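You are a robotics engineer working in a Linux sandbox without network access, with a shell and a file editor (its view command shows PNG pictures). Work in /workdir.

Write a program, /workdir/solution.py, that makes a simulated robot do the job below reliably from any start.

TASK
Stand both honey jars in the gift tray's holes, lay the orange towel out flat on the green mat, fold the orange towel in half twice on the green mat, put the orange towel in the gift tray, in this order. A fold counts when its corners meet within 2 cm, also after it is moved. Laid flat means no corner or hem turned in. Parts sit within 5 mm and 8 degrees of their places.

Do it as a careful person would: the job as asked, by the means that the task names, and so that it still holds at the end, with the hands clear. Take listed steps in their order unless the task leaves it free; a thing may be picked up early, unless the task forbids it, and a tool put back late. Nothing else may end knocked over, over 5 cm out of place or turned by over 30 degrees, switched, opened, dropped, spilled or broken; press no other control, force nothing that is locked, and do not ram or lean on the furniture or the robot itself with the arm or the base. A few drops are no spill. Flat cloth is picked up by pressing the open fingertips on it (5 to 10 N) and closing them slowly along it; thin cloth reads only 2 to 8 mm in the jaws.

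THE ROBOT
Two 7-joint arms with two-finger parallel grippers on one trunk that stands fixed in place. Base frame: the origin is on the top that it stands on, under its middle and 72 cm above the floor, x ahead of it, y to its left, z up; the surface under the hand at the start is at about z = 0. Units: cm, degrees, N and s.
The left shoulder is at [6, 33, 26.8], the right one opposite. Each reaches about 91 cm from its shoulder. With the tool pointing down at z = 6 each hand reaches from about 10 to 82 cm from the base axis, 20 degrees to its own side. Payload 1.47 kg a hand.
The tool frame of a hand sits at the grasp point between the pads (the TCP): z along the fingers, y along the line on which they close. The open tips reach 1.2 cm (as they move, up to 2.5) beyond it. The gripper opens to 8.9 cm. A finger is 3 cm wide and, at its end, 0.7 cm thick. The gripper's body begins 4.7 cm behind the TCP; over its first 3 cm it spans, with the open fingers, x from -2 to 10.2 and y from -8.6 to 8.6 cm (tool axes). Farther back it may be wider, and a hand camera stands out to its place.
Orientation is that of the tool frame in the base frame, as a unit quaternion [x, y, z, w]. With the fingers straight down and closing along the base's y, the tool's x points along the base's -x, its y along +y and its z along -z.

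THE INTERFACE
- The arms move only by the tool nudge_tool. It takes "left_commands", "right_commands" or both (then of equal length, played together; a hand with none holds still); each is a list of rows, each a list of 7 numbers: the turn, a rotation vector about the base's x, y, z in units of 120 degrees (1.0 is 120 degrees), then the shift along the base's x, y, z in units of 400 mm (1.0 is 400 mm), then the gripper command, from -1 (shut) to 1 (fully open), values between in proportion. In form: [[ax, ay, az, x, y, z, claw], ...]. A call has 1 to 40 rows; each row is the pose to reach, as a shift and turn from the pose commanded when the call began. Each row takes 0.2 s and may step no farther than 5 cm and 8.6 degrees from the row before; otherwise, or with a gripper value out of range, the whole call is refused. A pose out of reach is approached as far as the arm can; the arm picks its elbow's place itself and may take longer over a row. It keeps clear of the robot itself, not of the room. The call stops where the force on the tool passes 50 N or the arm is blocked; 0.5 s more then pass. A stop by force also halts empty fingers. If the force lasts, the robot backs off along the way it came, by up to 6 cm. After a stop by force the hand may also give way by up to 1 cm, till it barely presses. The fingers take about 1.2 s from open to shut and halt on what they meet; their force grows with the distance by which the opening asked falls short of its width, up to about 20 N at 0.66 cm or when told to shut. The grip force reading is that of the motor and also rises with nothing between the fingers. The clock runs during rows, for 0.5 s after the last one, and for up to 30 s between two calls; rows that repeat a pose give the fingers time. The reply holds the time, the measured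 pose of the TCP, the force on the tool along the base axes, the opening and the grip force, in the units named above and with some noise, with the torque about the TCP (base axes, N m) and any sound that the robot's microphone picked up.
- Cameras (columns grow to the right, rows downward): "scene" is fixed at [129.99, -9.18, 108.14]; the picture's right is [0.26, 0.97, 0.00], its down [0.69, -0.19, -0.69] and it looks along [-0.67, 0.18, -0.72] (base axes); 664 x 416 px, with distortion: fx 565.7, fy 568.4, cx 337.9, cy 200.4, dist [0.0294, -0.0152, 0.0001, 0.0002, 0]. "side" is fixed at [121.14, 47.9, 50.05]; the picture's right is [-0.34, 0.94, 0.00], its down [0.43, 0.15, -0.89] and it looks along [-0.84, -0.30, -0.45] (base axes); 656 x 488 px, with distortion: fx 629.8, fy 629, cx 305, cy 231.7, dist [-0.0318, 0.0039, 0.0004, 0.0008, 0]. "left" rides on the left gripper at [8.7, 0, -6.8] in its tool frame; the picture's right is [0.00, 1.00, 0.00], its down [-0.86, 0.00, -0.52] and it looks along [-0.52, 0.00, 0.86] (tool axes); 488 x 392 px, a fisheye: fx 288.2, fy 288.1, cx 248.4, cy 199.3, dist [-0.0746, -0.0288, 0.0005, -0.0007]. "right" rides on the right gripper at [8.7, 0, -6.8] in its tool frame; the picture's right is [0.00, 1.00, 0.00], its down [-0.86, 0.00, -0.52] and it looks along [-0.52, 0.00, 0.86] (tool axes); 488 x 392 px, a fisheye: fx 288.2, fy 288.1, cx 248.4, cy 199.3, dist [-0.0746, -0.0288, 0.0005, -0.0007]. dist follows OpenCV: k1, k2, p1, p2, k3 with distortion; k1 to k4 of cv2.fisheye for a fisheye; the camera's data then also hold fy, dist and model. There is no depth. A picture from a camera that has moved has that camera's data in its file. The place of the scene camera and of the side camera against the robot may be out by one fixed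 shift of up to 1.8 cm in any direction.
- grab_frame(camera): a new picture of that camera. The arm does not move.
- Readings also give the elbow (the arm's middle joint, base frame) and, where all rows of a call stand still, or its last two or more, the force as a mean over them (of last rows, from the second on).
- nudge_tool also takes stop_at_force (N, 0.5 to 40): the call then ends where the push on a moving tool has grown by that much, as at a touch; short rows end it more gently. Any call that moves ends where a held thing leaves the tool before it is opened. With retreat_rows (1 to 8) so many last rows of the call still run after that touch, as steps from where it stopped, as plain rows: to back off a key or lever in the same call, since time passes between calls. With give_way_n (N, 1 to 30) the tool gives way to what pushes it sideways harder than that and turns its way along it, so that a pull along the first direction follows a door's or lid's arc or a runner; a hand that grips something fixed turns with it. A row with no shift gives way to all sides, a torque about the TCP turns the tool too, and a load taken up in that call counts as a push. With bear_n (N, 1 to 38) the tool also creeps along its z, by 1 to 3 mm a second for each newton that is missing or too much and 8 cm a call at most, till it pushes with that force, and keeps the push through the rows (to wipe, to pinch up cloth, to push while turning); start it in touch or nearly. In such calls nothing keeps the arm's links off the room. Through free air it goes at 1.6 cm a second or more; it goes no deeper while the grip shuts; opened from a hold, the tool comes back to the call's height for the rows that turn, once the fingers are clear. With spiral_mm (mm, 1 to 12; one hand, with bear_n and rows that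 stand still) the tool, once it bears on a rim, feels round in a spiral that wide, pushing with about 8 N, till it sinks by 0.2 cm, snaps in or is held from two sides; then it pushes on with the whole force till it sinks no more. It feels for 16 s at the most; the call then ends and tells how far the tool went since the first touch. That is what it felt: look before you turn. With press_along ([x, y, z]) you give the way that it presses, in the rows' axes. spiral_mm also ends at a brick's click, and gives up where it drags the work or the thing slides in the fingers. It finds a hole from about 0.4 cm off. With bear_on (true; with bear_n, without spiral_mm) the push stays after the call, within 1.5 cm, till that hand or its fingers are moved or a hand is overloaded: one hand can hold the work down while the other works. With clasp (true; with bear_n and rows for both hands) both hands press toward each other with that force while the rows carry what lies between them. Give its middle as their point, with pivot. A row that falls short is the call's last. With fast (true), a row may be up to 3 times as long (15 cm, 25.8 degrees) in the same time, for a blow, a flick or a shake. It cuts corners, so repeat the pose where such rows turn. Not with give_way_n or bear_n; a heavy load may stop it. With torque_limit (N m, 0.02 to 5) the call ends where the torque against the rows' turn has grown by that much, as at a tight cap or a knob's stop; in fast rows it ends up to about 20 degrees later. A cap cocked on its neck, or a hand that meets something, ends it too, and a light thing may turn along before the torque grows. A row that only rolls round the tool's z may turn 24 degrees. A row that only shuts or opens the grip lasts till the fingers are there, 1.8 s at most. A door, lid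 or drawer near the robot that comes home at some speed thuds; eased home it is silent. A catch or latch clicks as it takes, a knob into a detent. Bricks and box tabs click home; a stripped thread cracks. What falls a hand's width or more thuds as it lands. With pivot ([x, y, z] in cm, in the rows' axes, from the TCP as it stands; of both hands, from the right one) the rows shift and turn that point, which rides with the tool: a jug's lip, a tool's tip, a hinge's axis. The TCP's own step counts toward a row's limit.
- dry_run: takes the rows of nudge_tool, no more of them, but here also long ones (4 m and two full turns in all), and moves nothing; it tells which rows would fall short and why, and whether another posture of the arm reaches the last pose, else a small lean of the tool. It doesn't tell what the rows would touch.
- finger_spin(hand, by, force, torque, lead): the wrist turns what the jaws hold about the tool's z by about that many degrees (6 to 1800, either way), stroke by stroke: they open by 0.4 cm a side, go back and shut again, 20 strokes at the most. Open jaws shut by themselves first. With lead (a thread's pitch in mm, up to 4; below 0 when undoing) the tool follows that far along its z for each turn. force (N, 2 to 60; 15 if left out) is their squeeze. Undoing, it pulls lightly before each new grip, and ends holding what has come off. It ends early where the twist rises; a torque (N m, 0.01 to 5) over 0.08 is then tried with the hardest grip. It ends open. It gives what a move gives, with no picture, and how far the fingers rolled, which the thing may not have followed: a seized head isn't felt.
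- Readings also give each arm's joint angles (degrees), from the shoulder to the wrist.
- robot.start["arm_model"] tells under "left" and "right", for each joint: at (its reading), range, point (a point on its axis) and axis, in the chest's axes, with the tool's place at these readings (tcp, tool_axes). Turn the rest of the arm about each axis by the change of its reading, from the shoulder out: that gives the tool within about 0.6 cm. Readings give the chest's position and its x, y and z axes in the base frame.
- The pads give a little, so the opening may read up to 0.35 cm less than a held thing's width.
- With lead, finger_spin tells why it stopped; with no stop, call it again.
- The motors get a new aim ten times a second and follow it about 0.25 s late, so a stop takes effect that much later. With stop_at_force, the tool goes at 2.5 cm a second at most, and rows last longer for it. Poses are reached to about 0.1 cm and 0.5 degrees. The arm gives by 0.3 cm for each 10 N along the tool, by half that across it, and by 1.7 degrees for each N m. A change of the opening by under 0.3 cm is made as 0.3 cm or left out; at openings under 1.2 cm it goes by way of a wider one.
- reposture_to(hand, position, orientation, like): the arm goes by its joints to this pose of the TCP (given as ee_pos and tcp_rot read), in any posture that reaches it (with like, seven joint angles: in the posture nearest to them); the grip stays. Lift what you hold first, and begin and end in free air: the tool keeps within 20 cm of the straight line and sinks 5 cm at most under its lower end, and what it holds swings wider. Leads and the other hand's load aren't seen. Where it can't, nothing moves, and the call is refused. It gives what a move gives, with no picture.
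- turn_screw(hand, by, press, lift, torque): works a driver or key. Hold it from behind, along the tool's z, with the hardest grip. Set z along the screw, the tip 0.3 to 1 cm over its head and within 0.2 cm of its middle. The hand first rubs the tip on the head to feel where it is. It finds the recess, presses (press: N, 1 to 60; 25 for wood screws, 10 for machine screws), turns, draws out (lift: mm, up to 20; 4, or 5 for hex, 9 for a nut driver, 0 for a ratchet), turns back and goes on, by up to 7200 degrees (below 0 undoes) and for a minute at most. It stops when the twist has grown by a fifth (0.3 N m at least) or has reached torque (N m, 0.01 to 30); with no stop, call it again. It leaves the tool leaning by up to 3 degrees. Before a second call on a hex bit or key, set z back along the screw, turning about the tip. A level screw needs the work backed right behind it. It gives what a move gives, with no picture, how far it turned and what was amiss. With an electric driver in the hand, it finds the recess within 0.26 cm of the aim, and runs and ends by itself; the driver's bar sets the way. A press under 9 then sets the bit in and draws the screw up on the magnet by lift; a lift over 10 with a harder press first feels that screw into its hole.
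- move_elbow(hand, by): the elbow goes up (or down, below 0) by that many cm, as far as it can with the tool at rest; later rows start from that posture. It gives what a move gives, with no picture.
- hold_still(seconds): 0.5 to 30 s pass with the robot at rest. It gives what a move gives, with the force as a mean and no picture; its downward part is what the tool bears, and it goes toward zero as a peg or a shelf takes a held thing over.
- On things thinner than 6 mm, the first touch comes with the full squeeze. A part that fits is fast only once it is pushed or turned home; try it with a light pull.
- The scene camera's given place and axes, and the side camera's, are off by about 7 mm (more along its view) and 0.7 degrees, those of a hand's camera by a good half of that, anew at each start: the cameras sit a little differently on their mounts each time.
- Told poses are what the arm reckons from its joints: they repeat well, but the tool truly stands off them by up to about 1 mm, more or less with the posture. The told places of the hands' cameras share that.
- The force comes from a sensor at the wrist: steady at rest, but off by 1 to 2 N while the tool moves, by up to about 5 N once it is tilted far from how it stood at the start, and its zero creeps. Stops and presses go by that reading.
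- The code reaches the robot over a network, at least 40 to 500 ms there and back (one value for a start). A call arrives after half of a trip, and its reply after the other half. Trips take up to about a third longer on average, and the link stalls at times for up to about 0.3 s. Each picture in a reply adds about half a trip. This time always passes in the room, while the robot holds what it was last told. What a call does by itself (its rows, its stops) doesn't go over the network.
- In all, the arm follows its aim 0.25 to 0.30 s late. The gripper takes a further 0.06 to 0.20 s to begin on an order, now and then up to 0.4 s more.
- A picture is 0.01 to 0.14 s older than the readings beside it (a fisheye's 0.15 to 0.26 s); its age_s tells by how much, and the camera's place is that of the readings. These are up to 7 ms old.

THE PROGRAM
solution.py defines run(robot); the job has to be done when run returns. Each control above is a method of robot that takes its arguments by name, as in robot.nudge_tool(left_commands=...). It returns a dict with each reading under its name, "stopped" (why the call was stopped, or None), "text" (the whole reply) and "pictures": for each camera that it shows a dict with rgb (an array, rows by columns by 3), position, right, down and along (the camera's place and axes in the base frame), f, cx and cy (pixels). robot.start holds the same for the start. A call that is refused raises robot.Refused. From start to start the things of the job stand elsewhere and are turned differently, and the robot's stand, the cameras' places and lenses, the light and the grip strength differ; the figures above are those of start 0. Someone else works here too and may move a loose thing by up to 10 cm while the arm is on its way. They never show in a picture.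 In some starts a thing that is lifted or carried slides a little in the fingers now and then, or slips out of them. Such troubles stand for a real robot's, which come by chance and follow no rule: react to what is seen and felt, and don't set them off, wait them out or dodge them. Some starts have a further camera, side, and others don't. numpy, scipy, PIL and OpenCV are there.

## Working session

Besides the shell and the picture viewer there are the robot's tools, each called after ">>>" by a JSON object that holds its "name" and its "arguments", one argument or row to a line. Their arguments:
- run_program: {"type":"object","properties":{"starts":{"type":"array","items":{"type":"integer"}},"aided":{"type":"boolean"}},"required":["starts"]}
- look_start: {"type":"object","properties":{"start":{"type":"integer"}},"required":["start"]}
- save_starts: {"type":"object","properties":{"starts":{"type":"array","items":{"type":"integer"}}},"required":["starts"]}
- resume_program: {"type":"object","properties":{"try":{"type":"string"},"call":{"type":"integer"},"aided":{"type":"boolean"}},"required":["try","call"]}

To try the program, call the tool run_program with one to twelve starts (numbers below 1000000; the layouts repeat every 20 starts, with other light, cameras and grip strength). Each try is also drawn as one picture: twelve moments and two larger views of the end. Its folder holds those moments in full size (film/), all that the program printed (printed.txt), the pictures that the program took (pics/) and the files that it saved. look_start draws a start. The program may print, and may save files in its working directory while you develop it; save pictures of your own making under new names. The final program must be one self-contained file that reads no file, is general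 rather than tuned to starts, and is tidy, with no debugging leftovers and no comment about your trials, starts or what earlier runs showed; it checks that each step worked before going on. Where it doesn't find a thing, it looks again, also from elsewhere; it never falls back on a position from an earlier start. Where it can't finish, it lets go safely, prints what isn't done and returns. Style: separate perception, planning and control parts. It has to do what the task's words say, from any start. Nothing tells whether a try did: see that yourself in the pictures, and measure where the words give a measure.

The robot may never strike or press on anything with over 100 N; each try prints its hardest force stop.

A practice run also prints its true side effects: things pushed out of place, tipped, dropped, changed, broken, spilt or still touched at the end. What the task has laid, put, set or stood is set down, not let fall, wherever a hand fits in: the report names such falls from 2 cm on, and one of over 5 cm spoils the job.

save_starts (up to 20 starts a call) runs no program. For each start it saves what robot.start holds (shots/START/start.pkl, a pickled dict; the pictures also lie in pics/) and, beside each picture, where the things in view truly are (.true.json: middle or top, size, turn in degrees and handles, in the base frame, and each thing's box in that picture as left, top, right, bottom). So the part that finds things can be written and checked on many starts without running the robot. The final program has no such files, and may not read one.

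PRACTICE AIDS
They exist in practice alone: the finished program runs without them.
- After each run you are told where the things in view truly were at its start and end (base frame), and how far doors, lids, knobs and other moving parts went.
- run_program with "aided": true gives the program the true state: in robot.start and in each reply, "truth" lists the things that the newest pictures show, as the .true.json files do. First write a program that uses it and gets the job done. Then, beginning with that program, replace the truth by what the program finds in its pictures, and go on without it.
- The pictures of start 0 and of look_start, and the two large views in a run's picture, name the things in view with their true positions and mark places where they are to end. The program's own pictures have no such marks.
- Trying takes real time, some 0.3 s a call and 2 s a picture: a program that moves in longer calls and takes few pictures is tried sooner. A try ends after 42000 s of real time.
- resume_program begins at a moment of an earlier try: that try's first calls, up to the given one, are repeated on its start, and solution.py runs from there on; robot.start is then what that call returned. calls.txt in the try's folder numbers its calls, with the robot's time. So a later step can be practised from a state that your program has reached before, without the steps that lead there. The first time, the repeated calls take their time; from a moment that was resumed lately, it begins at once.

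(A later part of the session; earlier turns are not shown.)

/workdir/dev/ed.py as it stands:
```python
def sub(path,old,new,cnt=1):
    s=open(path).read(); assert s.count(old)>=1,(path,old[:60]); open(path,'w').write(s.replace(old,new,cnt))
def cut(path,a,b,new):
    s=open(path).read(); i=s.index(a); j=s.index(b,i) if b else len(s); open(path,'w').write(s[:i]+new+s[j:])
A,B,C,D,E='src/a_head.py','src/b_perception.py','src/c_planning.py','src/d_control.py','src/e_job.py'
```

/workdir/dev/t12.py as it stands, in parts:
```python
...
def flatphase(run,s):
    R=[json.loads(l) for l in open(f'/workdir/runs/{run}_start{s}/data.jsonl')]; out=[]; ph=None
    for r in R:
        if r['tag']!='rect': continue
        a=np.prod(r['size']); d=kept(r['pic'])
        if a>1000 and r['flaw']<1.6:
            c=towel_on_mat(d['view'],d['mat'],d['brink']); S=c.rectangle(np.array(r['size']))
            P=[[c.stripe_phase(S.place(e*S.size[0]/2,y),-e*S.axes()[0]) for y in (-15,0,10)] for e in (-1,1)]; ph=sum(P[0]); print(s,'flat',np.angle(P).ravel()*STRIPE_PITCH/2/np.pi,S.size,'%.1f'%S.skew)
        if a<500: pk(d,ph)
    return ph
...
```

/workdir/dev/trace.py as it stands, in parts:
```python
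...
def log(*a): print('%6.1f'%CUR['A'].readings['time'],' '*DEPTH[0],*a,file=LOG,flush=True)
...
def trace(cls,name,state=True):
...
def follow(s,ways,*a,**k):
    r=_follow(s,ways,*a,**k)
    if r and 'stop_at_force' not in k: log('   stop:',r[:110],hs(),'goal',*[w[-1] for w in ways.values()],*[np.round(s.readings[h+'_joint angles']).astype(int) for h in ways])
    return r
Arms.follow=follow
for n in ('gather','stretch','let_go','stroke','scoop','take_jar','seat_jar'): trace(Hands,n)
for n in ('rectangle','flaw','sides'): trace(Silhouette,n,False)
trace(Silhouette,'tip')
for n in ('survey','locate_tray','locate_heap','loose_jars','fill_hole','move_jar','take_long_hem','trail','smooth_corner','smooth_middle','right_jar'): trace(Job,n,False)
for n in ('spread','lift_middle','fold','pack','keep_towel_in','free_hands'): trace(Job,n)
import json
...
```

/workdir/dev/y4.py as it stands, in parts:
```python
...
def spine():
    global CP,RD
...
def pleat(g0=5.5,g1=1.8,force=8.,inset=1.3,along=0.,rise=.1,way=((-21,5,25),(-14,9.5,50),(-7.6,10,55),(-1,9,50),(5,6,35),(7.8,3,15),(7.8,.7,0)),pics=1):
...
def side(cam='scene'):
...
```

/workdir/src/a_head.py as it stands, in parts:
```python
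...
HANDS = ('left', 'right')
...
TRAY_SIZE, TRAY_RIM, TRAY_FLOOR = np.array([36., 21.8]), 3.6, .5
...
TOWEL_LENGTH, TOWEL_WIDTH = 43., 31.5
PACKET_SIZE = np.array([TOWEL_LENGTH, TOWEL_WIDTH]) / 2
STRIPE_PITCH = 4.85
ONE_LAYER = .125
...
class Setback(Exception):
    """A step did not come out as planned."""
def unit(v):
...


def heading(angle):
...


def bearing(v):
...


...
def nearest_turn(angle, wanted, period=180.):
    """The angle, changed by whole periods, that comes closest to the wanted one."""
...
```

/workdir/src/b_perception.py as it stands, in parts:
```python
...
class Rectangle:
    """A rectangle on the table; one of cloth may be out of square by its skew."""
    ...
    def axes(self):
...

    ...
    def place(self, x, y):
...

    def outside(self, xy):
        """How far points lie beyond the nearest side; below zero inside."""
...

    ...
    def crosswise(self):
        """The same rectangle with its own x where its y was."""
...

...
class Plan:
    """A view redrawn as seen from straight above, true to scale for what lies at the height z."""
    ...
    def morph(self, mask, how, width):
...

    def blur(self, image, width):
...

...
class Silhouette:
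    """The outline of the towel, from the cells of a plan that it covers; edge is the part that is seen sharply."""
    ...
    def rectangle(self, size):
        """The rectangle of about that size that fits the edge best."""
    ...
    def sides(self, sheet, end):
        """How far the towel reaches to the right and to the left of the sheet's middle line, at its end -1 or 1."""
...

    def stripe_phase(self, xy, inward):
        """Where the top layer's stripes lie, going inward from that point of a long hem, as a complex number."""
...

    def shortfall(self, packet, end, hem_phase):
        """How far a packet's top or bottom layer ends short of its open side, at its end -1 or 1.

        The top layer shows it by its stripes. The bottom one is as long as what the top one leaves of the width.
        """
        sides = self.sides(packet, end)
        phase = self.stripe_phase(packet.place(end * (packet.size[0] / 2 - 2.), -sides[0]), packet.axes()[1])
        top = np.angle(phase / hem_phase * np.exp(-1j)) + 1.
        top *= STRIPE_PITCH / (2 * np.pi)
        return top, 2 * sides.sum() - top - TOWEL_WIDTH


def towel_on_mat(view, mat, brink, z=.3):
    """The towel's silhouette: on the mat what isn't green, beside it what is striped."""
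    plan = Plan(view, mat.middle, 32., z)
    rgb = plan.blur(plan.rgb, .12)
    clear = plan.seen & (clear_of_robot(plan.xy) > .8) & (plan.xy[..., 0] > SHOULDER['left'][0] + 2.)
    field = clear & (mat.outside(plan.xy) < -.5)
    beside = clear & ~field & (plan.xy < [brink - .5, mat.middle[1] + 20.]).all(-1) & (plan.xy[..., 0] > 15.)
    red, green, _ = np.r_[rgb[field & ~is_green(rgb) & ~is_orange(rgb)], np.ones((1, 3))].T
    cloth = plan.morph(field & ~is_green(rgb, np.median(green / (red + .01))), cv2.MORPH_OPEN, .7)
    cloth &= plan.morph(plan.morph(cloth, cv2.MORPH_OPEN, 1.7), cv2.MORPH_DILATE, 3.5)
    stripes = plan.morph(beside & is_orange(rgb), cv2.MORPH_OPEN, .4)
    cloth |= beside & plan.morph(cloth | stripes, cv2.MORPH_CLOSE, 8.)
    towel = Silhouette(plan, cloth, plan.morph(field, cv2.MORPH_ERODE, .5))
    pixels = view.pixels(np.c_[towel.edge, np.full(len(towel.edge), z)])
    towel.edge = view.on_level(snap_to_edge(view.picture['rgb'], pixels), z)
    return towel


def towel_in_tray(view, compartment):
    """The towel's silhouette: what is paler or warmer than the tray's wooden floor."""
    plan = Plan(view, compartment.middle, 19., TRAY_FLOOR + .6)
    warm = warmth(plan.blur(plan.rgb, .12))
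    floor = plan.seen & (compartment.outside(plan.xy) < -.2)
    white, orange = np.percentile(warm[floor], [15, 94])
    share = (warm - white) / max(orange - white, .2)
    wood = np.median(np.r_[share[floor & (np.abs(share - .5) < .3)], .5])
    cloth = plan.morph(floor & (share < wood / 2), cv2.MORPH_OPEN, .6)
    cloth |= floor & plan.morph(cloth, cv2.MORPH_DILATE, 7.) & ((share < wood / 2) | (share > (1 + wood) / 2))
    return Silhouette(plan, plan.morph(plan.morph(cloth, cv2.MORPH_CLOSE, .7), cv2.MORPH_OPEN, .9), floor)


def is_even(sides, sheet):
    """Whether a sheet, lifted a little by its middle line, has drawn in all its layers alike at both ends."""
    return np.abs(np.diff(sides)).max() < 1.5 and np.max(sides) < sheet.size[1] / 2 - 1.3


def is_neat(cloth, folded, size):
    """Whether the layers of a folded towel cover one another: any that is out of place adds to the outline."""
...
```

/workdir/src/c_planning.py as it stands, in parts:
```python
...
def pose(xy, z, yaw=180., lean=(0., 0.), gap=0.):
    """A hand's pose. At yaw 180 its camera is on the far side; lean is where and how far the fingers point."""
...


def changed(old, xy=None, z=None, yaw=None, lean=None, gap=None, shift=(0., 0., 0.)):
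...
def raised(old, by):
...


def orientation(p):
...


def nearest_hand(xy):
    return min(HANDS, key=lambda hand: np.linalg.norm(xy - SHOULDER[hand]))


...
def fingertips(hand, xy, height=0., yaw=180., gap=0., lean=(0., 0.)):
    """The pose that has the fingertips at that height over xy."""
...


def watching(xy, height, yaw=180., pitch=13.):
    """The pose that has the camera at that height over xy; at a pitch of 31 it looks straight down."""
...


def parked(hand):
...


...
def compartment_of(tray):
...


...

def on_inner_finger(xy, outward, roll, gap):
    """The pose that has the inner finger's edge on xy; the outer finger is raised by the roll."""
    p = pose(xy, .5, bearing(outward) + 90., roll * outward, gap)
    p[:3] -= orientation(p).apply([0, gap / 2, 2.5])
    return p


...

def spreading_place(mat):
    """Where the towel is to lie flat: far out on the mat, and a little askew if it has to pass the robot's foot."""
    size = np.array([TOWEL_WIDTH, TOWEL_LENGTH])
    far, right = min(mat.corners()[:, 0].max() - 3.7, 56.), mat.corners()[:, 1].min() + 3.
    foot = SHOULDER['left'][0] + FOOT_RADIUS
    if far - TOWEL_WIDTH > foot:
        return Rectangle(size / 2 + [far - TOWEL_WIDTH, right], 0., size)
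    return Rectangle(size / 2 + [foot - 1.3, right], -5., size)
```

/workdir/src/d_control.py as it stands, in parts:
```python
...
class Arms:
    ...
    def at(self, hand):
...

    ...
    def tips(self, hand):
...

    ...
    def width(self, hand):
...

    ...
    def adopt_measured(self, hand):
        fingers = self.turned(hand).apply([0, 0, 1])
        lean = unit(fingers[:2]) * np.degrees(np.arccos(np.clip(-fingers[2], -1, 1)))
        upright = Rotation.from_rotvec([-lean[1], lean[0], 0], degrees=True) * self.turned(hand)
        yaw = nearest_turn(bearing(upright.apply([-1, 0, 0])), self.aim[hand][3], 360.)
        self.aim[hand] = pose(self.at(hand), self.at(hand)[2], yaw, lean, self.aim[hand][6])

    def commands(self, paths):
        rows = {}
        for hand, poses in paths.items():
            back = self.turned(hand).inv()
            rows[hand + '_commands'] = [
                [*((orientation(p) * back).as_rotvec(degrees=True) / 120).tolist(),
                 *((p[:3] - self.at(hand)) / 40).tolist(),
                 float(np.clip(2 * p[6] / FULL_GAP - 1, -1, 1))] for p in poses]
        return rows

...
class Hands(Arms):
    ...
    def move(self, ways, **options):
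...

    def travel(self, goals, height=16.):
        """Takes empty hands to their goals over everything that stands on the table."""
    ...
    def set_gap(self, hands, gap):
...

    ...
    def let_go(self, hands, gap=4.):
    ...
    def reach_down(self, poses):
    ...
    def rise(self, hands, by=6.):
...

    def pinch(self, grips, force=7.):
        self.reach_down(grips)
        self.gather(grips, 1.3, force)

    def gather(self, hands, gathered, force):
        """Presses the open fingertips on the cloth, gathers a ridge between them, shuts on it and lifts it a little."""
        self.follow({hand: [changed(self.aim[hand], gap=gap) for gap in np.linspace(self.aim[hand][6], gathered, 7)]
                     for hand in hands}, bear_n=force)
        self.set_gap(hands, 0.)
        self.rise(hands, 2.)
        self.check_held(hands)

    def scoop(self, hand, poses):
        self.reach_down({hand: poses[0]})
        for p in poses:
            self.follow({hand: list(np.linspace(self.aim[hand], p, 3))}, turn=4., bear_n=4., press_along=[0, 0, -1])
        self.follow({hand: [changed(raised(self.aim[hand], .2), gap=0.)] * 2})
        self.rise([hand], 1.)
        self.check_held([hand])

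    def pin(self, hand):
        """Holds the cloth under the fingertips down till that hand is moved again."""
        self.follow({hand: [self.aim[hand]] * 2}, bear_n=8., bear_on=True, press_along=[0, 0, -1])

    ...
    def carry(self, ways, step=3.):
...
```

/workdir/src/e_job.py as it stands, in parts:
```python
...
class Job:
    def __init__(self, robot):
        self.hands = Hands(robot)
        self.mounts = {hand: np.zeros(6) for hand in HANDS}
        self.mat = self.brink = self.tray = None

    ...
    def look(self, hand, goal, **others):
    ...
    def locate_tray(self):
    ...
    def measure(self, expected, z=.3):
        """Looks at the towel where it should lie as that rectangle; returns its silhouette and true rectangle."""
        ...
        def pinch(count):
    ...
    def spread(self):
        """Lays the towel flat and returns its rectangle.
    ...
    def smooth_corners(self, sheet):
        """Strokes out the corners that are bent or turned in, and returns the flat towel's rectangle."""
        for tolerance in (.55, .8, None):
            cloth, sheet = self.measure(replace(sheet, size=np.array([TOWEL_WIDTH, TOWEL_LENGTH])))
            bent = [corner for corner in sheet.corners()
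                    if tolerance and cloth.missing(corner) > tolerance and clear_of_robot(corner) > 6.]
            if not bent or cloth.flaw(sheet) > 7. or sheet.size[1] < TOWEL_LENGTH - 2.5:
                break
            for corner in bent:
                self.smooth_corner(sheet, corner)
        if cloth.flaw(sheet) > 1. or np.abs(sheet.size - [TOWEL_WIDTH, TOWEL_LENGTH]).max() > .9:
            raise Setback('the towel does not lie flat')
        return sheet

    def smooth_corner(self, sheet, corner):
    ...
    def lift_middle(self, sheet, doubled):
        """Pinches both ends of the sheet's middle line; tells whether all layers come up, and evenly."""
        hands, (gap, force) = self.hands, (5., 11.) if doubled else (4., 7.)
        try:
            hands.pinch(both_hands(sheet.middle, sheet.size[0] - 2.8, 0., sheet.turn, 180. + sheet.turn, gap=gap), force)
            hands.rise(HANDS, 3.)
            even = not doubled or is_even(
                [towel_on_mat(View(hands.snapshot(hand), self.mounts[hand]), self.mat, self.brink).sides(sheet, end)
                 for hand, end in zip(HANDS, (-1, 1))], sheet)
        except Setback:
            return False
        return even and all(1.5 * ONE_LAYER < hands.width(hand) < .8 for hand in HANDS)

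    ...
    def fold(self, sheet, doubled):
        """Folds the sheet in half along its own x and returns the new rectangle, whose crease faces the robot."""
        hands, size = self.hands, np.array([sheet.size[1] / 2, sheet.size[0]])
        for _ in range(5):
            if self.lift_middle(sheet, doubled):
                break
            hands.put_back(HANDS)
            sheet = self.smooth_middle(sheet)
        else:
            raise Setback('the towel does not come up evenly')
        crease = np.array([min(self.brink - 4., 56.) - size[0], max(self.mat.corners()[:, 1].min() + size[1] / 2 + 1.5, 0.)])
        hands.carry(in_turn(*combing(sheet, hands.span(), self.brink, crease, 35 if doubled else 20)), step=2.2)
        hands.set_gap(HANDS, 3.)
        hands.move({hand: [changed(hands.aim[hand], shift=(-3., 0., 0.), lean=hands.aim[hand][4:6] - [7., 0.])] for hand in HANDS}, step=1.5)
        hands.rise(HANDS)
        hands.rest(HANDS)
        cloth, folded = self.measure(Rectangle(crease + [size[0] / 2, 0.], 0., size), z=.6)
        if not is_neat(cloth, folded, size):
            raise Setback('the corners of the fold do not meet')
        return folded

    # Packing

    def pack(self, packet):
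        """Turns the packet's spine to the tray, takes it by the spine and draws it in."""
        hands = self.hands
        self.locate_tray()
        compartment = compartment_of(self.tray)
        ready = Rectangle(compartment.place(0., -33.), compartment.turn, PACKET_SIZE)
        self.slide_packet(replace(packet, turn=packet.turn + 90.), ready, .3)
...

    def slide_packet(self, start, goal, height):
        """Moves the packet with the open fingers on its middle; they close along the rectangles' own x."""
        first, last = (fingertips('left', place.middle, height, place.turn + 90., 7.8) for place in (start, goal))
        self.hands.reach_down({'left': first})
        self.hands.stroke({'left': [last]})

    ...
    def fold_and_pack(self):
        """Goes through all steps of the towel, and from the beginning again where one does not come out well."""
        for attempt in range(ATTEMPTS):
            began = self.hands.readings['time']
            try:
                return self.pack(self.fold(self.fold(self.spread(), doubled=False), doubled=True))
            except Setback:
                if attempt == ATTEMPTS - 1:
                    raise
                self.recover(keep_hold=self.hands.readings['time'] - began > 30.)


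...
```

View /workdir/dev/m.png

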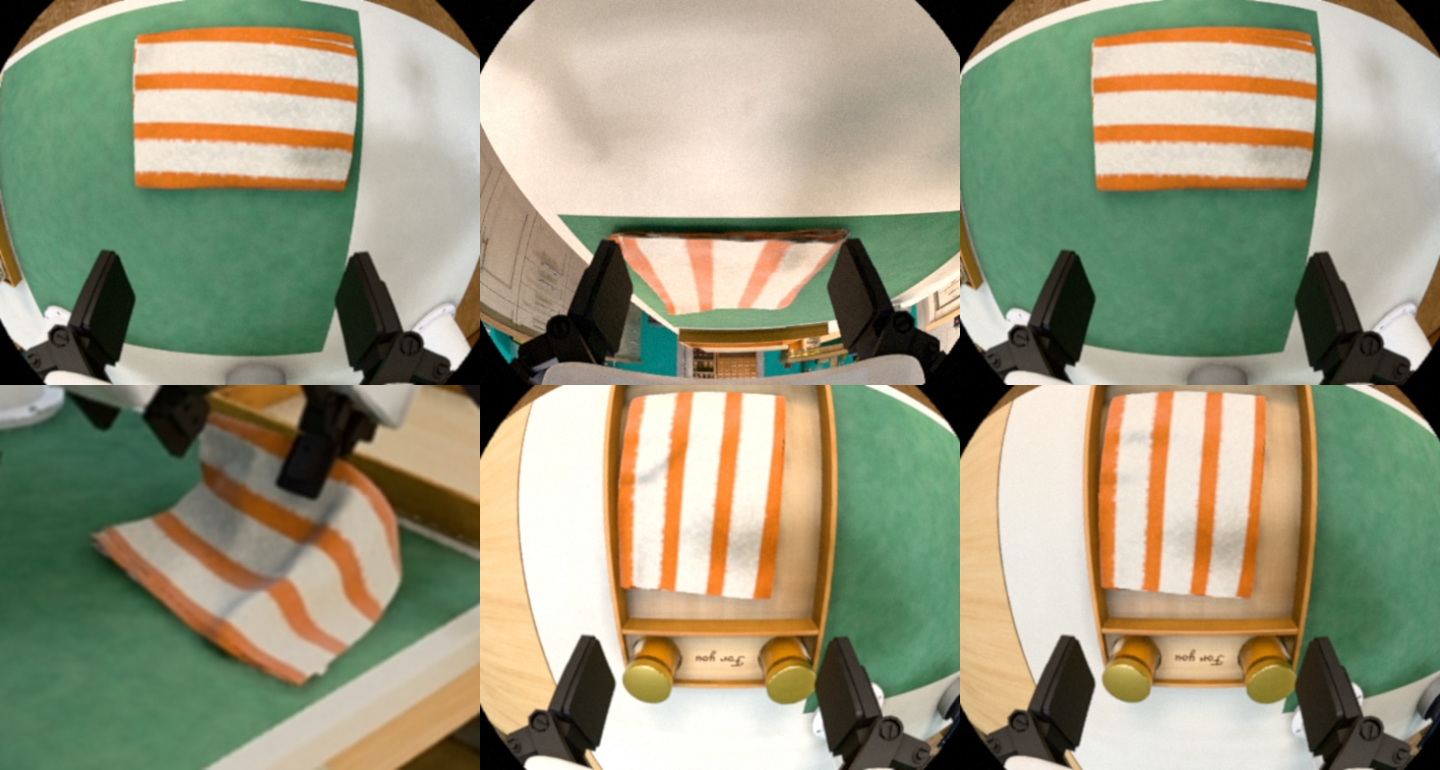

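```bash
cd /workdir && sed -i 's/        if a<500: pk(d,ph)/        if a<500 and r["size"][0]<18: pk(d,ph)/' dev/t12.py && python3 dev/t12.py
```

```text
61 flat [ 0.26  0.1   0.23 -2.41 -2.1  -2.36] [22.43 42.95] -2.5
61 flat [-0.    0.39  0.3   1.97  1.92  1.85] [31.82 43.47] -1.2
61 flat [0.05 0.36 0.33 1.94 1.87 1.86] [31.77 43.45] -1.5
  pk [22.37 16.33] f0.6 [ 1.93 -0.26  0.31  1.1 ] true [0.68 2.28 0.48 0.19 0.99 0.25 0.89 1.2 ] [0.1 0.9 1.1 0.2]
71 flat [ 0.46 -0.02  0.22 -2.27 -1.54 -2.07] [22.73 42.37] -4.2
71 flat [0.14 0.34 0.31 1.86 1.92 1.82] [31.58 43.16] -1.3
71 flat [0.14 0.31 0.32 1.8  1.77 1.8 ] [31.49 43.21] -1.2
  pk [22.12 16.27] f0.4 [ 2.29 -0.18  0.27  0.58] true [ 0.52  2.82  0.02  0.22  0.24 -0.61  0.33  0.53] [0.1 0.4 0.9 0.4]
73 flat [ 0.43 -0.11  0.15  0.74  1.38  1.12] [20.79 42.4 ] -2.0
73 flat [0.01 0.31 0.23 1.84 1.88 1.85] [31.38 43.02] -1.5
73 flat [0.03 0.31 0.2  1.98 1.71 1.71] [31.22 42.79] -1.0
  pk [21.75 16.06] f1.1 [ 1.9  -0.74  0.49  0.05] true [0.54 2.22 0.34 0.43 1.18 0.23 0.89 0.59] [0.1 1.3 2.2 0.1]
69 flat [ 0.31  0.01  0.22  0.97 -1.9   0.94] [31.5  42.77] -1.7
69 flat [0.02 0.29 0.27 1.9  1.84 1.81] [31.6  43.21] -0.8
69 flat [0.03 0.24 0.32 1.91 1.83 1.8 ] [31.48 43.16] -1.3
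  pk [21.96 16.03] f0.6 [ 2.07 -0.97  0.3   0.45] true [ 0.4   2.18 -0.01 -0.01  1.12 -0.4   0.43  0.73] [0.1 0.8 1.1 0.4]
  pk [21.91 16.06] f0.5 [ 1.32 -0.05  0.38  0.55] true [ 0.48  1.27 -0.02 -0.02  1.31  0.28  0.62  0.82] [0.1 0.9 0.9 0.4]
  pk [21.95 16.09] f0.5 [1.28 0.11 0.37 0.54] true [ 0.44  1.25 -0.05  0.05  1.23  0.22  0.54  0.84] [0.1 0.8 0.8 0.4]
  pk [22.06 16.18] f0.5 [1.33 0.04 0.36 0.76] true [0.55 1.37 0.03 0.1  1.4  0.37 0.65 0.95] [0.1 0.9 0.9 0.4]
  pk [18.71 15.45] f1.7 [ 2.74 -0.31  0.18  0.92] true [-0.37  1.21 -1.52 -1.18  5.11  1.21  4.2   4.9 ] [0.6 0.6 0.9 1.1]
  pk [19.16 15.51] f2.2 [-0.04  0.94  0.2  -0.43] true [-0.1  -0.12 -0.69 -0.71  6.84  3.51  4.57  5.18] [0.6 0.9 0.7 0.9]
  pk [21.36 16.91] f3.0 [ 2.19  3.28  0.86 -1.47] true [-1.35  0.82 -1.08 -1.37  3.04  1.37  1.77  2.34] [0.6 1.4 1.7 0.8]
  pk [21.71 15.7 ] f1.1 [ 1.72 -1.37  0.17  0.1 ] true [-0.05  1.98  0.04 -0.37  0.47  0.83  0.08  0.03] [0.6 1.5 1.9 0.8]
  pk [21.92 15.61] f1.7 [ 0.53 -0.52  0.09  0.66] true [ 0.5   0.48 -0.03  0.08  0.71  0.31  0.11  0.31] [0.6 1.4 1.3 0.9]
```

View /workdir/dev/m.png

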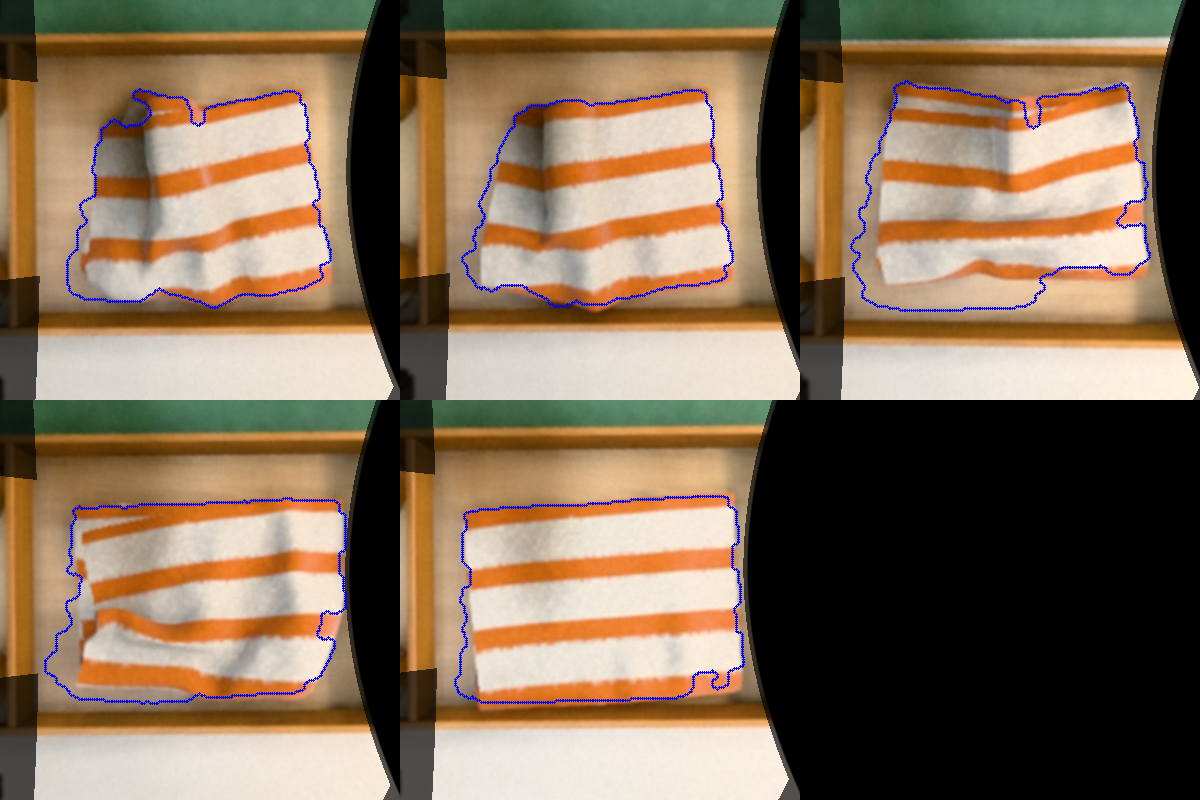

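```bash
cd /workdir && cat > /tmp/e.py <<'EOF'
exec(open('dev/ed.py').read())
cut(B,'def towel_in_tray','def is_even','''def towel_in_tray(view, compartment):
    """The towel's silhouette: what is paler or redder than the tray's wooden floor."""
    plan = Plan(view, compartment.middle, 19., TRAY_FLOOR + .6)
    shade = np.log(plan.blur(plan.rgb, .12) + 5.) @ [1., -1., 0.]
    floor = plan.seen & (compartment.outside(plan.xy) < -.2)
    white, orange = np.percentile(shade[floor], [10, 95])
    share = (shade - white) / max(orange - white, .2)
    wood = np.median(np.r_[share[floor & (np.abs(share - .4) < .25)], .35])
    cloth = plan.morph(floor & (share < .4 * wood), cv2.MORPH_OPEN, .6)
    cloth |= floor & plan.morph(cloth, cv2.MORPH_DILATE, 7.) & (share > .4 + .6 * wood)
    return Silhouette(plan, plan.morph(plan.morph(cloth, cv2.MORPH_CLOSE, 1.8), cv2.MORPH_OPEN, .9), floor)


''')
cut(B,'''        top = np.angle(phase / hem_phase''','''

def towel_on_mat''','''        top = (np.angle(phase / hem_phase, deg=True) / 360 * STRIPE_PITCH + 1.) % STRIPE_PITCH - 1.
        return top, 2 * sides.sum() - top - TOWEL_WIDTH
''')
sub(C,'''def nearest_hand(xy):''','''def pose_of(xyz, turned, yaw, gap):
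    """The pose of a hand at that place and in that orientation; of its yaws, the one nearest to the given one."""
    fingers = turned.apply([0, 0, 1])
    lean = unit(fingers[:2]) * np.degrees(np.arccos(np.clip(-fingers[2], -1, 1)))
    upright = Rotation.from_rotvec([-lean[1], lean[0], 0], degrees=True) * turned
    return pose(xyz, xyz[2], nearest_turn(bearing(upright.apply([-1, 0, 0])), yaw, 360.), lean, gap)


def nearest_hand(xy):''')
cut(C,'def on_inner_finger','def spreading_place','''def pressing_out(hand, packet, height):
    """Pairs of poses in which one finger holds the packet while the other strokes its hem away from the spine."""
    def astride(behind_spine, gap):
        spot = packet.place(2. - packet.size[0] / 2, packet.size[1] / 2 - behind_spine - gap / 2)
        return fingertips(hand, spot, height, nearest_turn(packet.turn, 135.), gap)

    return [(astride(1.4, 4.5), astride(1.4, 7.5)), (astride(6., 3.), astride(6., 8.))]


def raising_spine(packet):
    """The right hand's poses for pinching a pleat into the packet's closed corner and for holding that up."""
    spot, outward = packet.place(*(packet.size / 2 - [4.2, 1.3])), heading(packet.turn + 90.)
    return [fingertips('right', spot, height, packet.turn + 90., gap, pitch * outward)
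            for height, gap, pitch in ((.3, 6.8, 15.), (8.5, 0., 40.))]


def clamping_spine(packet, pleat):
    """The left hand's way to have the spine between its fingers, where that hangs below the raised pleat."""
    hanging = orientation(pose((0, 0), 0, packet.turn + 90., 25. * heading(packet.turn + 90.)))
    hanging *= Rotation.from_euler('x', -15., degrees=True)
    turned = hanging * Rotation.from_euler('y', 90., degrees=True)
    return [pose_of(pleat + hanging.apply([inward, 0., below]), turned, packet.turn + 90., 6.)
            for inward, below in ((-8.6, 1.5), (-6.6, 4.2), (-.6, 4.2))]


def over_the_rim(held, compartment):
    """The low way on which a packet, held by its spine at that place, is drawn into the compartment from its side."""
    def rolled(xy, height, roll):
        return fingertips('left', xy, height, compartment.turn + 180., lean=-roll * compartment.axes()[1])

    return [rolled(held + [2., 3.], 5., 40.)] + [
        rolled(compartment.place(0., y), height, roll)
        for y, height, roll in ((-19.6, 5, 30), (-13.6, 9, 35), (-7.6, 10, 45), (-2.6, 8, 45), (2.6, 5, 40), (5.4, 1.8, 25))]


''')
cut(D,'''        fingers = self.turned(hand).apply([0, 0, 1])''','''
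    def commands''','''        self.aim[hand] = pose_of(self.at(hand), self.turned(hand), self.aim[hand][3], self.aim[hand][6])
''')
cut(D,'    def scoop(','    def pin(','''    def press_open(self, hand, start, end):
        """Bears on the cloth with both fingertips and parts them."""
        self.reach_down({hand: start})
        self.follow({hand: [raised(p, .45) for p in [start] * 3 + list(np.linspace(start, end, 9))]},
                    bear_n=7.5, press_along=[0, 0, -1])
        self.rise([hand], 4.)

''')
sub(D,'''                     for hand in hands}, bear_n=force)''','''                     for hand in hands}, bear_n=force, press_along=[0, 0, -1])''')
sub(D,'''    def pinch(self, grips, force=7.):
        self.reach_down(grips)
        self.gather(grips, 1.3, force)''','''    def pinch(self, grips, force=7., gathered=1.3):
        self.reach_down(grips)
        self.gather(grips, gathered, force)''')
sub(E,"size[1] / 2 + 1.5, 0.)])","size[1] / 2 + 2.5, 0.)])")
sub(E,'''        return even and all(1.5 * ONE_LAYER < hands.width(hand) < .8 for hand in HANDS)''','''        return even and all((2.6 if doubled and hand == 'right' else 1.5) * ONE_LAYER < hands.width(hand) < .8 for hand in HANDS)''')
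cut(E,'    # Packing','    def slide_packet','''    def press_out(self, hand, packet, height):
        for start, end in pressing_out(hand, packet, height):
            self.hands.press_open(hand, start, end)

    def check_packet(self, cloth, packet):
        if not is_neat(cloth, packet, PACKET_SIZE) or np.max([cloth.shortfall(packet, end, self.hem_phase) for end in (-1, 1)]) > 1.55:
            raise Setback('the corners of the folds do not meet')

    def fold_twice(self, sheet):
        """Returns the packet's rectangle; its spine is on its own plus y side and its corners are at its minus x end."""
        folded = self.fold(self.fold(sheet, doubled=False), doubled=True)
        self.press_out('right', folded.crosswise(), .5)
        turned = Rectangle(np.array([np.clip(self.mat.middle[0] + 5., 30., 39.), self.mat.middle[1] - 7.]), 0., PACKET_SIZE)
        self.hands.travel({'right': parked('right')})
        self.slide_packet(folded.crosswise(), replace(turned, turn=-6.), .3)
        cloth, packet = self.measure(turned, z=.6)
        self.check_packet(cloth, packet)
        return packet

    # Packing

    def take_spine(self, packet):
        """The right hand holds the packet's spine up, so that the left can clamp all layers flat at its middle."""
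        hands, (pleat, held_up) = self.hands, raising_spine(packet)
        hands.travel({'left': raised(clamping_spine(packet, held_up[:3])[0], 8.) + [0, 6, 0, 0, 0, 0, 0]})
        hands.pinch({'right': pleat}, 6., 1.8)
        hands.carry({'right': [held_up]}, step=2.)
        way = clamping_spine(packet, hands.tips('right'))
        hands.move({'left': way}, step=2.5)
        hands.carry({'left': [changed(way[-1], gap=gap) for gap in (3., 1.5, 0., 0.)]})
        along, outward = packet.axes()
        hands.move({'right': [changed(held_up, shift=(*2. * along, -1.))]})
        hands.set_gap(['right'], 4.)
        hands.move({'right': [changed(hands.aim['right'], shift=(*(x * along + y * outward), z))
                              for x, y, z in ((2., -4., 5.), (2., -20., 12.))]})

    def measure_in_tray(self, compartment):
        cloth = towel_in_tray(self.look('left', watching(compartment.place(2., 0.), 31.)), compartment)
        return cloth, cloth.rectangle(PACKET_SIZE)

    def pack(self, packet):
        """Draws the packet into the tray by its spine, and there smooths it and slides it to the middle."""
        self.locate_tray()
        compartment = compartment_of(self.tray)
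        self.take_spine(self.measure(packet, z=.6)[1])
        self.hands.carry({'left': over_the_rim(self.hands.tips('left')[:2], compartment)}, step=2.)
        self.hands.let_go(['left'], 3.)
        for count in range(4):
            cloth, packet = self.measure_in_tray(compartment)
            askew = compartment.turn - packet.turn
            if np.abs(packet.size - PACKET_SIZE).max() > 2.5 or count == 3:
                break
            if count == 0:
                self.press_out('left', packet, TRAY_FLOOR + .5)
            elif np.linalg.norm(packet.middle - compartment.middle) < .35 and abs(askew) < 4.5:
                break
            self.slide_packet(packet, replace(compartment, turn=compartment.turn + np.clip(askew, -4., 4.)), TRAY_FLOOR + .3)
        self.check_packet(cloth, packet)

''')
sub(E,"return self.pack(self.fold(self.fold(self.spread(), doubled=False), doubled=True))","return self.pack(self.fold_twice(self.spread()))")
sub(E,"self.mat = self.brink = self.tray = None","self.mat = self.brink = self.tray = self.hem_phase = None")
sub(E,'''            raise Setback('the towel does not lie flat')
''','''            raise Setback('the towel does not lie flat')
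        self.hem_phase = sum(cloth.stripe_phase(sheet.place(-sheet.size[0] / 2, y), sheet.axes()[0]) for y in (-8., 0., 8.))
''')
sub('dev/trace.py',"'scoop',","'press_open',")
sub('dev/trace.py',"'flaw','sides')","'flaw','sides','shortfall')")
sub('dev/trace.py',"'pack','keep_towel_in'","'pack','take_spine','fold_twice','keep_towel_in'")
EOF
python3 /tmp/e.py; python3 dev/t12.py | tail -5
```

```text
  pk [17.98 15.83] f1.7 [ 2.77 -0.7   0.37  1.31] true [-0.05  1.56 -1.19 -0.86  5.23  1.17  4.43  5.1 ] [0.6 0.6 0.9 1.1]
  pk [18.59 15.78] f2.1 [0.27 1.04 0.25 0.03] true [ 0.04  0.04 -0.54 -0.56  6.43  3.11  4.18  4.79] [0.6 0.9 0.7 0.9]
  pk [20.69 14.86] f0.9 [ 2.2  -1.57  0.81 -0.8 ] true [-0.8   1.41 -0.49 -0.8   2.98  1.05  1.67  2.28] [0.6 1.4 1.7 0.8]
  pk [21.  15.2] f1.7 [ 1.84 -4.13  0.23  0.68] true [ 0.26  2.26  0.36 -0.04  0.46  0.53  0.06  0.06] [0.6 1.5 1.9 0.8]
  pk [21.37 15.84] f0.3 [ 0.53 -0.4   0.19  0.92] true [0.7  0.68 0.17 0.28 0.59 0.19 0.02 0.21] [0.6 1.4 1.3 0.9]
```

View /workdir/dev/m.png

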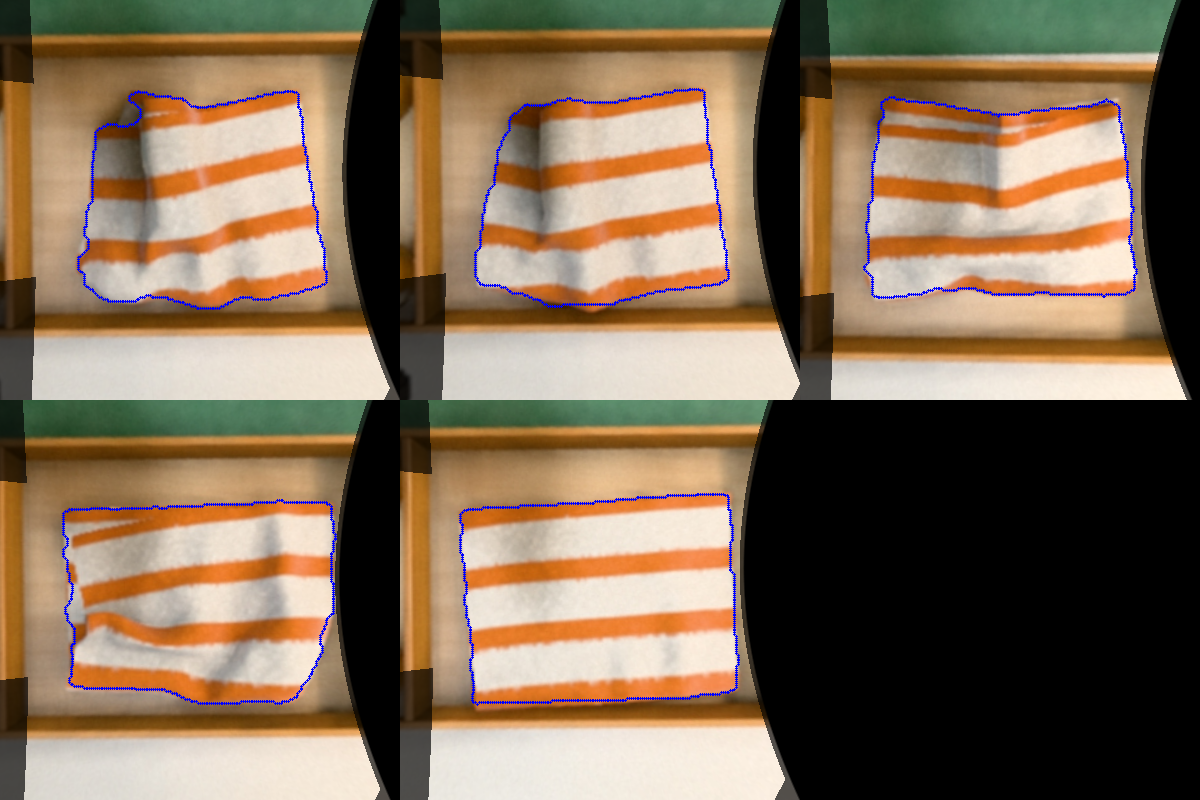

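```bash
cd /workdir; python3 dev/s.py 073 | cut -c1-900
```

```text
60: w59 t1 !!gather:the fingers are empty@147 t1 w26 tr t0 w36 S46 t0 w26/23 S36 [31.5x42.3 f1.3 o0.89@255] [31.4x42.9 f1.5 o1.00@279] iron iron [31.1x43.2 f1.2 o0.98@309] iron [31.1x43.2 f1.3 o0.97@327] !!spread:does not lie flat@327 keep 
    t0 w23 t2 w26 S42 t5 w26/26 S36 [8.8x20.9 f2.2 o0.27@446] !!spread:did not open out@446 keep 
    t6 w96 tr t2 w33 !!stretch:the fingers are empty@521 Rr END@542 22.5 z0
61: w92 t0 !!gather:the fingers are empty@169 t0 w16 tr t0 w33 S47 t0 w16/29 S35 [22.5x43.0 f0.9 o0.86@290] [31.8x43.5 f0.5 o0.99@317] Rr iron [31.8x43.5 f0.6 o0.99@347] SPREAD w23/23 Rl Rr [21.8x32.3 f0.3 F1=1.0,0.9@400] w44/40 <13.2,12.5> <13.5,13.1> Rl [16.3x22.4 f0.6 F2=2.4@449] [22.3x16.4 f0.4 F2=2.4@475] !!scoop:the fingers are empty@491 [22.4x16.3 f0.6 F2=2.4@499] scoop20 [21.9x15.5 f3.2 F2=4.8@527] w52 !!pack:apart in the tray@542 END@563 23.4 z0
62: w128 t0 !!gather:the fingers are empty@156 t1 w20 tr t1 w32 !!stretch:the fingers are empty@215 Rl keep 
    t3 w20 tr t0 w36 tr t1 w121 S43 t0 w36/23 S30 !!take_long_hem:hold a long hem@374 keep 
    t0 w20 S43 t2 w36/23 S30 !!take_long_hem:hold a long hem@462 Rl END@484 37.8 z0
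63: stop(from two sides)@70 w85 t0 w18 tr t1 w33 !!stretch:the fingers are empty@208 keep 
    t5 w30 tr t5 w18 S42 t1 w33/33 S27 !!take_long_hem:hold a long hem@316 keep 
    t4 w37 S43 t0 w18/30 S31 [20.3x37.4 f1.7 o0.73@409] [31.6x37.6 f1.6 o0.86@432] !!spread:does not lie flat@432 Rl keep 
    t2 w22 t0 w37 S41 t0 w18/37 S36 [24.1x30.2 f1.5 o0.48@548] !!spread:did not open out@548 stop(stop: fell short)@553 Rl Rr END@574 25.5 z-9
64: !!move_jar:thing left the tool@101 RIGHT_JAR w68 t1 w20 tr t3 w40 S36 keep t0 !!gather:the fingers are empty@316 t0 w20 tr t1 w20 !!stretch:the fingers are empty@381 keep 
    t0 w33 S47 t5 w53/33 S39 [39.6x14.1 f10.4 o0.09@479] !!spread:did not open out@479 stop(stop: fell short)@485 Rr END@506 32.8 z-23
67: w115 t0 w21 tr !!take_long_hem:thing left the tool@195 keep 
    t2 w23 t2 !!gather:the fingers are empty@277 t0 !!gather:the fingers are empty@298 t0 !!gather:the fingers are empty@318 keep 
    t4 w37 t0 !!gather:the fingers are empty@410 t0 !!gather:the fingers are empty@431 t0 !!gather:the fingers are empty@452 END@460 46.7 z0
69: !!take_jar:not in the fingers@62 RIGHT_JAR w72 t0 w22 tr t2 w36 S48 t0 w25/29 S40 [31.5x42.8 f0.4 o0.91@295] [31.6x43.2 f0.7 o0.99@316] Rr iron [31.5x43.2 f0.4 o0.99@341] SPREAD w29/25 Rl Rr [21.4x32.1 f0.4 F1=1.2,1.0@391] w40/43 <12.7,12.6> <12.6,12.7> Rl [16.0x21.9 f0.6 F2=2.5@432] [22.1x16.2 f0.5 F2=2.5@455] scoop22 [21.5x15.9 f2.5 F2=3.9@478] w115 !!pack:apart in the tray@491 END@508 21.4 z0
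71: w127 stop(stop: fell short)@132 stop(stop: fell short)@133 stop(stop: fell short)@138 stop(stop: fell short)@139 stop(stop: fell short)@145 stop(stop: fell short)@146 stop(stop: fell short)@147 stop(stop: fell short)@161 stop(stop: fell short)@162 stop(stop: fell short)@168 stop(stop: fell short)@169 stop(stop: fell short)@174 stop(stop: fell short)@175 stop(stop: fell short)@176 stop(stop: fell short)@190 stop(stop: fell short)@191 stop(stop: fell short)@197 stop(stop: fell short)@198 stop(stop: fell short)@203 stop(stop: fell short)@204 stop(stop: fell short)@205 !!trail:fell short@205 Rr keep 
    t2 w19 t0 w25 S51 t0 w19/31 S38 [22.7x42.4 f0.8 o0.82@329] [31.6x43.2 f0.5 o0.99@352] iron [31.5x43.2 f0.4 o1.00@370] SPREAD w25/28 Rl Rr [21.5x32.0 f0.4 F1=1.1,0.8@418] w47/121 <14.1,12.7> <13.3,13.> UNEVEN@438 [21.6x31.9 f0.2 F1=0.9,1.0@462] w43/43 <13.1,12.7> <12.8,12.4> Rl [16.3x22.1 f0.5 F2=3.0@503] [22.3x16.3 f0.8 F2=2.8@527] scoop28 [22.0x14.8 f1.4 F2=3.9@550] w78 !!pack:apart in the tray@563 END@582 8.1 z0
73: w56 t1 !!gather:the fingers are empty@158 t1 w32 tr t0 w32 S46 t1 w32/36 S35 [20.8x42.4 f1.4 o0.83@273] [31.4x43.0 f1.1 o0.99@298] Rr iron iron [31.2x42.8 f0.7 o0.99@337] SPREAD w28/28 Rl Rr [21.4x31.8 f0.4 F1=0.9,1.1@396] w28/44 <13.1,12.5> <13.,12.2> Rl [16.1x21.8 f1.1 F2=2.3@444] [21.5x16.1 f1.2 F2=2.7@468] scoop24 [20.9x14.7 f1.1 F2=3.2@493] w52 !!pack:apart in the tray@507 END@526 21.8 z0
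76: w63 t0 w18 tr t0 !!gather:the fingers are empty@192 t0 w18 S47 t0 w18/30 S36 [31.5x41.6 f2.6 o0.74@266] [31.2x42.7 f3.4 o0.96@288] iron iron [31.5x43.0 f3.3 o0.96@318] iron [31.5x42.9 f3.2 o0.96@336] !!spread:does not lie flat@336 keep 
    t0 w22 t0 w33 S49 t2 !!gather:the fingers are empty@431 t1 w22/22 S36 [31.5x42.6 f0.9 o0.75@475] [31.5x42.9 f0.7 o0.99@495] iron iron [31.3x43.2 f0.7 o0.99@524] iron [31.5x43.2 f0.7 o0.99@543] SPREAD !!gather:the fingers are empty@568 UNEVEN@568 [26.1x42.4 f1.8 o0.83@590] !!smooth_middle:is out of shape@590 Rr END@596 50.1 z0
```

```bash
cd /workdir && for s in 62 63 64 60; do grep -B4 'stretch the fingers' runs/073_start$s/log.txt | cut -c1-260 | tail -4; echo; done; grep -n "stop" runs/073_start71/log.txt | head -2 | cut -c1-300; grep -E "tip|gather" runs/073_start67/log.txt | tail -4 | cut -c1-260
```

```text
 191.6    tip [34.2  3.7] [-0.2  1. ] l[36.0,36.9,29.0] w0.20 r[29.0,8.0,27.4] w8.87 C[[39.8,35.7,25.3],[31.6,31.1,3.7],[35.0,3.7,0.1],[39.1,26.2,0.2]] o0.20 top27.4 d[23.6,27.8,22.9,26.8,41.0,9.6]
 194.4    tip [35.   3.5] [-0.4  0.9] l[36.0,36.9,29.0] w0.20 r[29.1,8.0,27.4] w8.87 C[[39.8,35.7,25.3],[31.6,31.1,3.7],[35.0,3.7,0.1],[39.1,26.2,0.2]] o0.20 top27.4 d[23.6,27.8,22.9,26.8,41.0,9.6]
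 208.1    gather  l[36.0,36.9,29.0] w0.20 r[33.9,5.8,4.4] w0.32 C[[39.8,35.6,25.3],[31.2,31.2,3.7],[34.1,5.9,1.8],[38.9,24.2,0.2]] o0.20 top27.4 d[23.7,25.5,19.0,27.6,38.3,11.0]
 215.8    !! stretch the fingers are empty l[53.0,25.1,32.6] w0.00 r[53.0,-22.2,32.5] w0.32 C[[62.0,-4.5,1.1],[50.6,-19.0,0.1],[53.2,-22.2,29.9],[52.6,-28.1,12.3]] o0.19 top32.1 d[18.5,30.1,18.6,27.8,34.9,15.4]

 183.4    tip [38.2  1.1] [0.3 1. ] l[36.0,37.0,29.0] w0.15 r[29.0,8.0,27.4] w8.84 C[[38.6,37.0,26.6],[43.4,25.0,0.1],[38.4,1.6,0.4],[34.6,25.2,0.1]] o0.24 top26.6 d[29.5,23.9,23.9,29.3,44.0,8.8]
 186.0    tip [38.2  1.1] [0.2 1. ] l[36.0,37.0,29.0] w0.15 r[29.1,8.0,27.4] w8.84 C[[38.6,37.0,26.6],[43.4,25.0,0.1],[38.4,1.6,0.4],[34.6,25.2,0.1]] o0.24 top26.6 d[29.5,23.9,23.9,29.3,44.0,8.8]
 199.8    gather  l[36.0,37.0,29.0] w0.15 r[38.6,3.3,4.3] w0.33 C[[38.6,36.9,26.5],[42.6,24.2,0.1],[38.5,3.4,2.0],[34.6,25.2,0.1]] o0.23 top26.6 d[29.6,21.3,22.2,29.2,41.5,8.1]
 208.0    !! stretch the fingers are empty l[53.0,27.6,32.5] w0.00 r[53.0,-24.6,32.4] w0.33 C[[52.3,-2.5,0.4],[54.7,-28.2,4.2],[52.9,-24.6,30.2],[55.3,-39.9,6.8]] o0.19 top31.6 d[26.1,26.3,28.1,38.1,37.1,12.0]

 351.0    tip [38.5 11.1] [-0.3  0.9] l[36.0,37.0,29.0] w0.20 r[29.1,8.0,27.4] w8.88 C[[36.8,35.6,25.5],[35.3,29.0,2.6],[39.2,10.4,0.9],[31.2,21.2,0.1]] o0.21 top27.1 d[23.9,19.1,13.5,29.7,35.3,9.2]
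 354.2    tip [38.5 11.1] [-0.3  0.9] l[36.0,37.0,29.0] w0.20 r[29.0,8.0,27.4] w8.88 C[[36.8,35.6,25.5],[35.3,29.0,2.6],[39.2,10.4,0.9],[31.2,21.2,0.1]] o0.21 top27.2 d[23.9,19.1,13.5,29.7,35.3,9.2]
 371.3    gather  l[36.0,37.0,29.0] w0.20 r[37.8,13.2,4.4] w0.20 C[[36.8,35.6,25.6],[35.3,27.8,2.5],[40.6,11.3,2.6],[31.7,20.2,0.1]] o0.22 top27.2 d[24.4,17.3,12.8,30.2,33.7,8.7]
 381.2    !! stretch the fingers are empty l[53.0,27.0,32.5] w0.20 r[53.0,-24.1,32.5] w0.05 C[[53.8,25.9,28.8],[52.5,30.1,3.8],[55.4,4.1,0.5],[57.6,21.1,0.1]] o0.17 top30.6 d[25.4,26.4,17.1,29.3,35.8,11.0]

 495.7    tip [34.1  5.9] [0.5 0.9] l[36.0,37.0,29.0] w0.92 r[29.1,8.0,27.4] w8.88 C[[40.8,22.2,0.1],[35.8,6.6,0.3],[26.0,35.0,2.0],[39.4,35.6,26.2]] o0.21 top27.6 d[16.4,30.1,27.7,29.4,19.7,39.0]
 498.3    tip [34.   5.9] [0.5 0.9] l[36.0,37.0,29.0] w0.92 r[29.0,8.0,27.5] w8.88 C[[40.8,22.2,0.1],[35.8,6.6,0.3],[26.0,35.0,2.0],[39.4,35.6,26.2]] o0.21 top27.5 d[16.4,30.1,27.7,29.4,19.7,39.0]
 514.2    gather  l[36.0,37.0,29.0] w0.92 r[35.2,8.0,4.3] w0.33 C[[40.8,21.9,0.1],[33.4,6.1,0.6],[25.8,35.7,2.0],[39.3,35.6,26.2]] o0.21 top27.5 d[17.5,30.6,27.7,29.5,20.5,39.5]
 521.6    !! stretch the fingers are empty l[53.1,29.9,32.5] w0.03 r[53.0,-17.0,32.5] w0.33 C[[61.4,-27.2,16.4],[48.6,-20.9,29.3],[42.2,-6.3,0.5],[61.8,-1.5,2.4]] o0.26 top31.0 d[19.2,32.9,20.3,29.3,32.5,35.7]

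21: 132.2        stop: fell short l[32.7,48.4,27.9] w8.87 r[39.2,27.5,16.6] w6.97 goal [ 29.1   5.5  27.4 180.   13.   -0.    8.9] [ 31.  -51.1  28.  180.    0.    0.    8.9] [-35 -34   3 139   3  74 -33] [-120  -81  159   -4   22  103   61]
22: 133.3        stop: fell short l[32.7,48.6,27.9] w8.87 r[40.0,26.5,18.2] w8.87 goal [ 31.   51.1  28.  180.    0.    0.    8.9] [ 31.  -51.1  28.  180.    0.    0.    8.9] [-35 -34   3 139   3  74 -33] [-122  -79  152   -4   28  105   60]
 418.2     tip [23.5 30.7] [ 0.1 -1. ] l[24.1,15.4,27.4] w8.88 r[30.9,-51.2,28.0] w8.88 C[[22.6,-15.8,0.1],[23.5,8.1,0.1],[23.6,30.7,0.1],[38.0,17.5,0.1]] o0.41 top3.8 d[23.9,22.6,19.5,36.7,46.5,17.3]
 431.6     !! gather the fingers are empty l[24.2,27.7,4.6] w0.00 r[30.9,-51.2,28.0] w8.88 C[[22.9,-13.9,0.1],[23.4,10.2,0.1],[23.2,32.9,0.1],[38.5,19.5,0.1]] o0.41 top3.8 d[24.1,22.7,20.3,36.9,46.8,17.7]
 439.1     tip [23.1 32.8] [ 0.2 -1. ] l[24.1,15.4,27.4] w8.88 r[31.0,-51.1,28.0] w8.88 C[[22.9,-13.9,0.1],[23.4,10.2,0.1],[23.2,32.9,0.1],[38.5,19.5,0.1]] o0.41 top3.8 d[24.1,22.7,20.3,36.9,46.8,17.7]
 452.2     !! gather the fingers are empty l[24.0,29.4,4.7] w0.00 r[31.0,-51.1,28.0] w8.88 C[[22.9,-11.2,0.1],[23.2,13.0,0.1],[22.5,35.5,0.2],[38.2,22.4,0.1]] o0.41 top3.8 d[24.2,22.5,20.4,36.9,46.7,17.7]
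```

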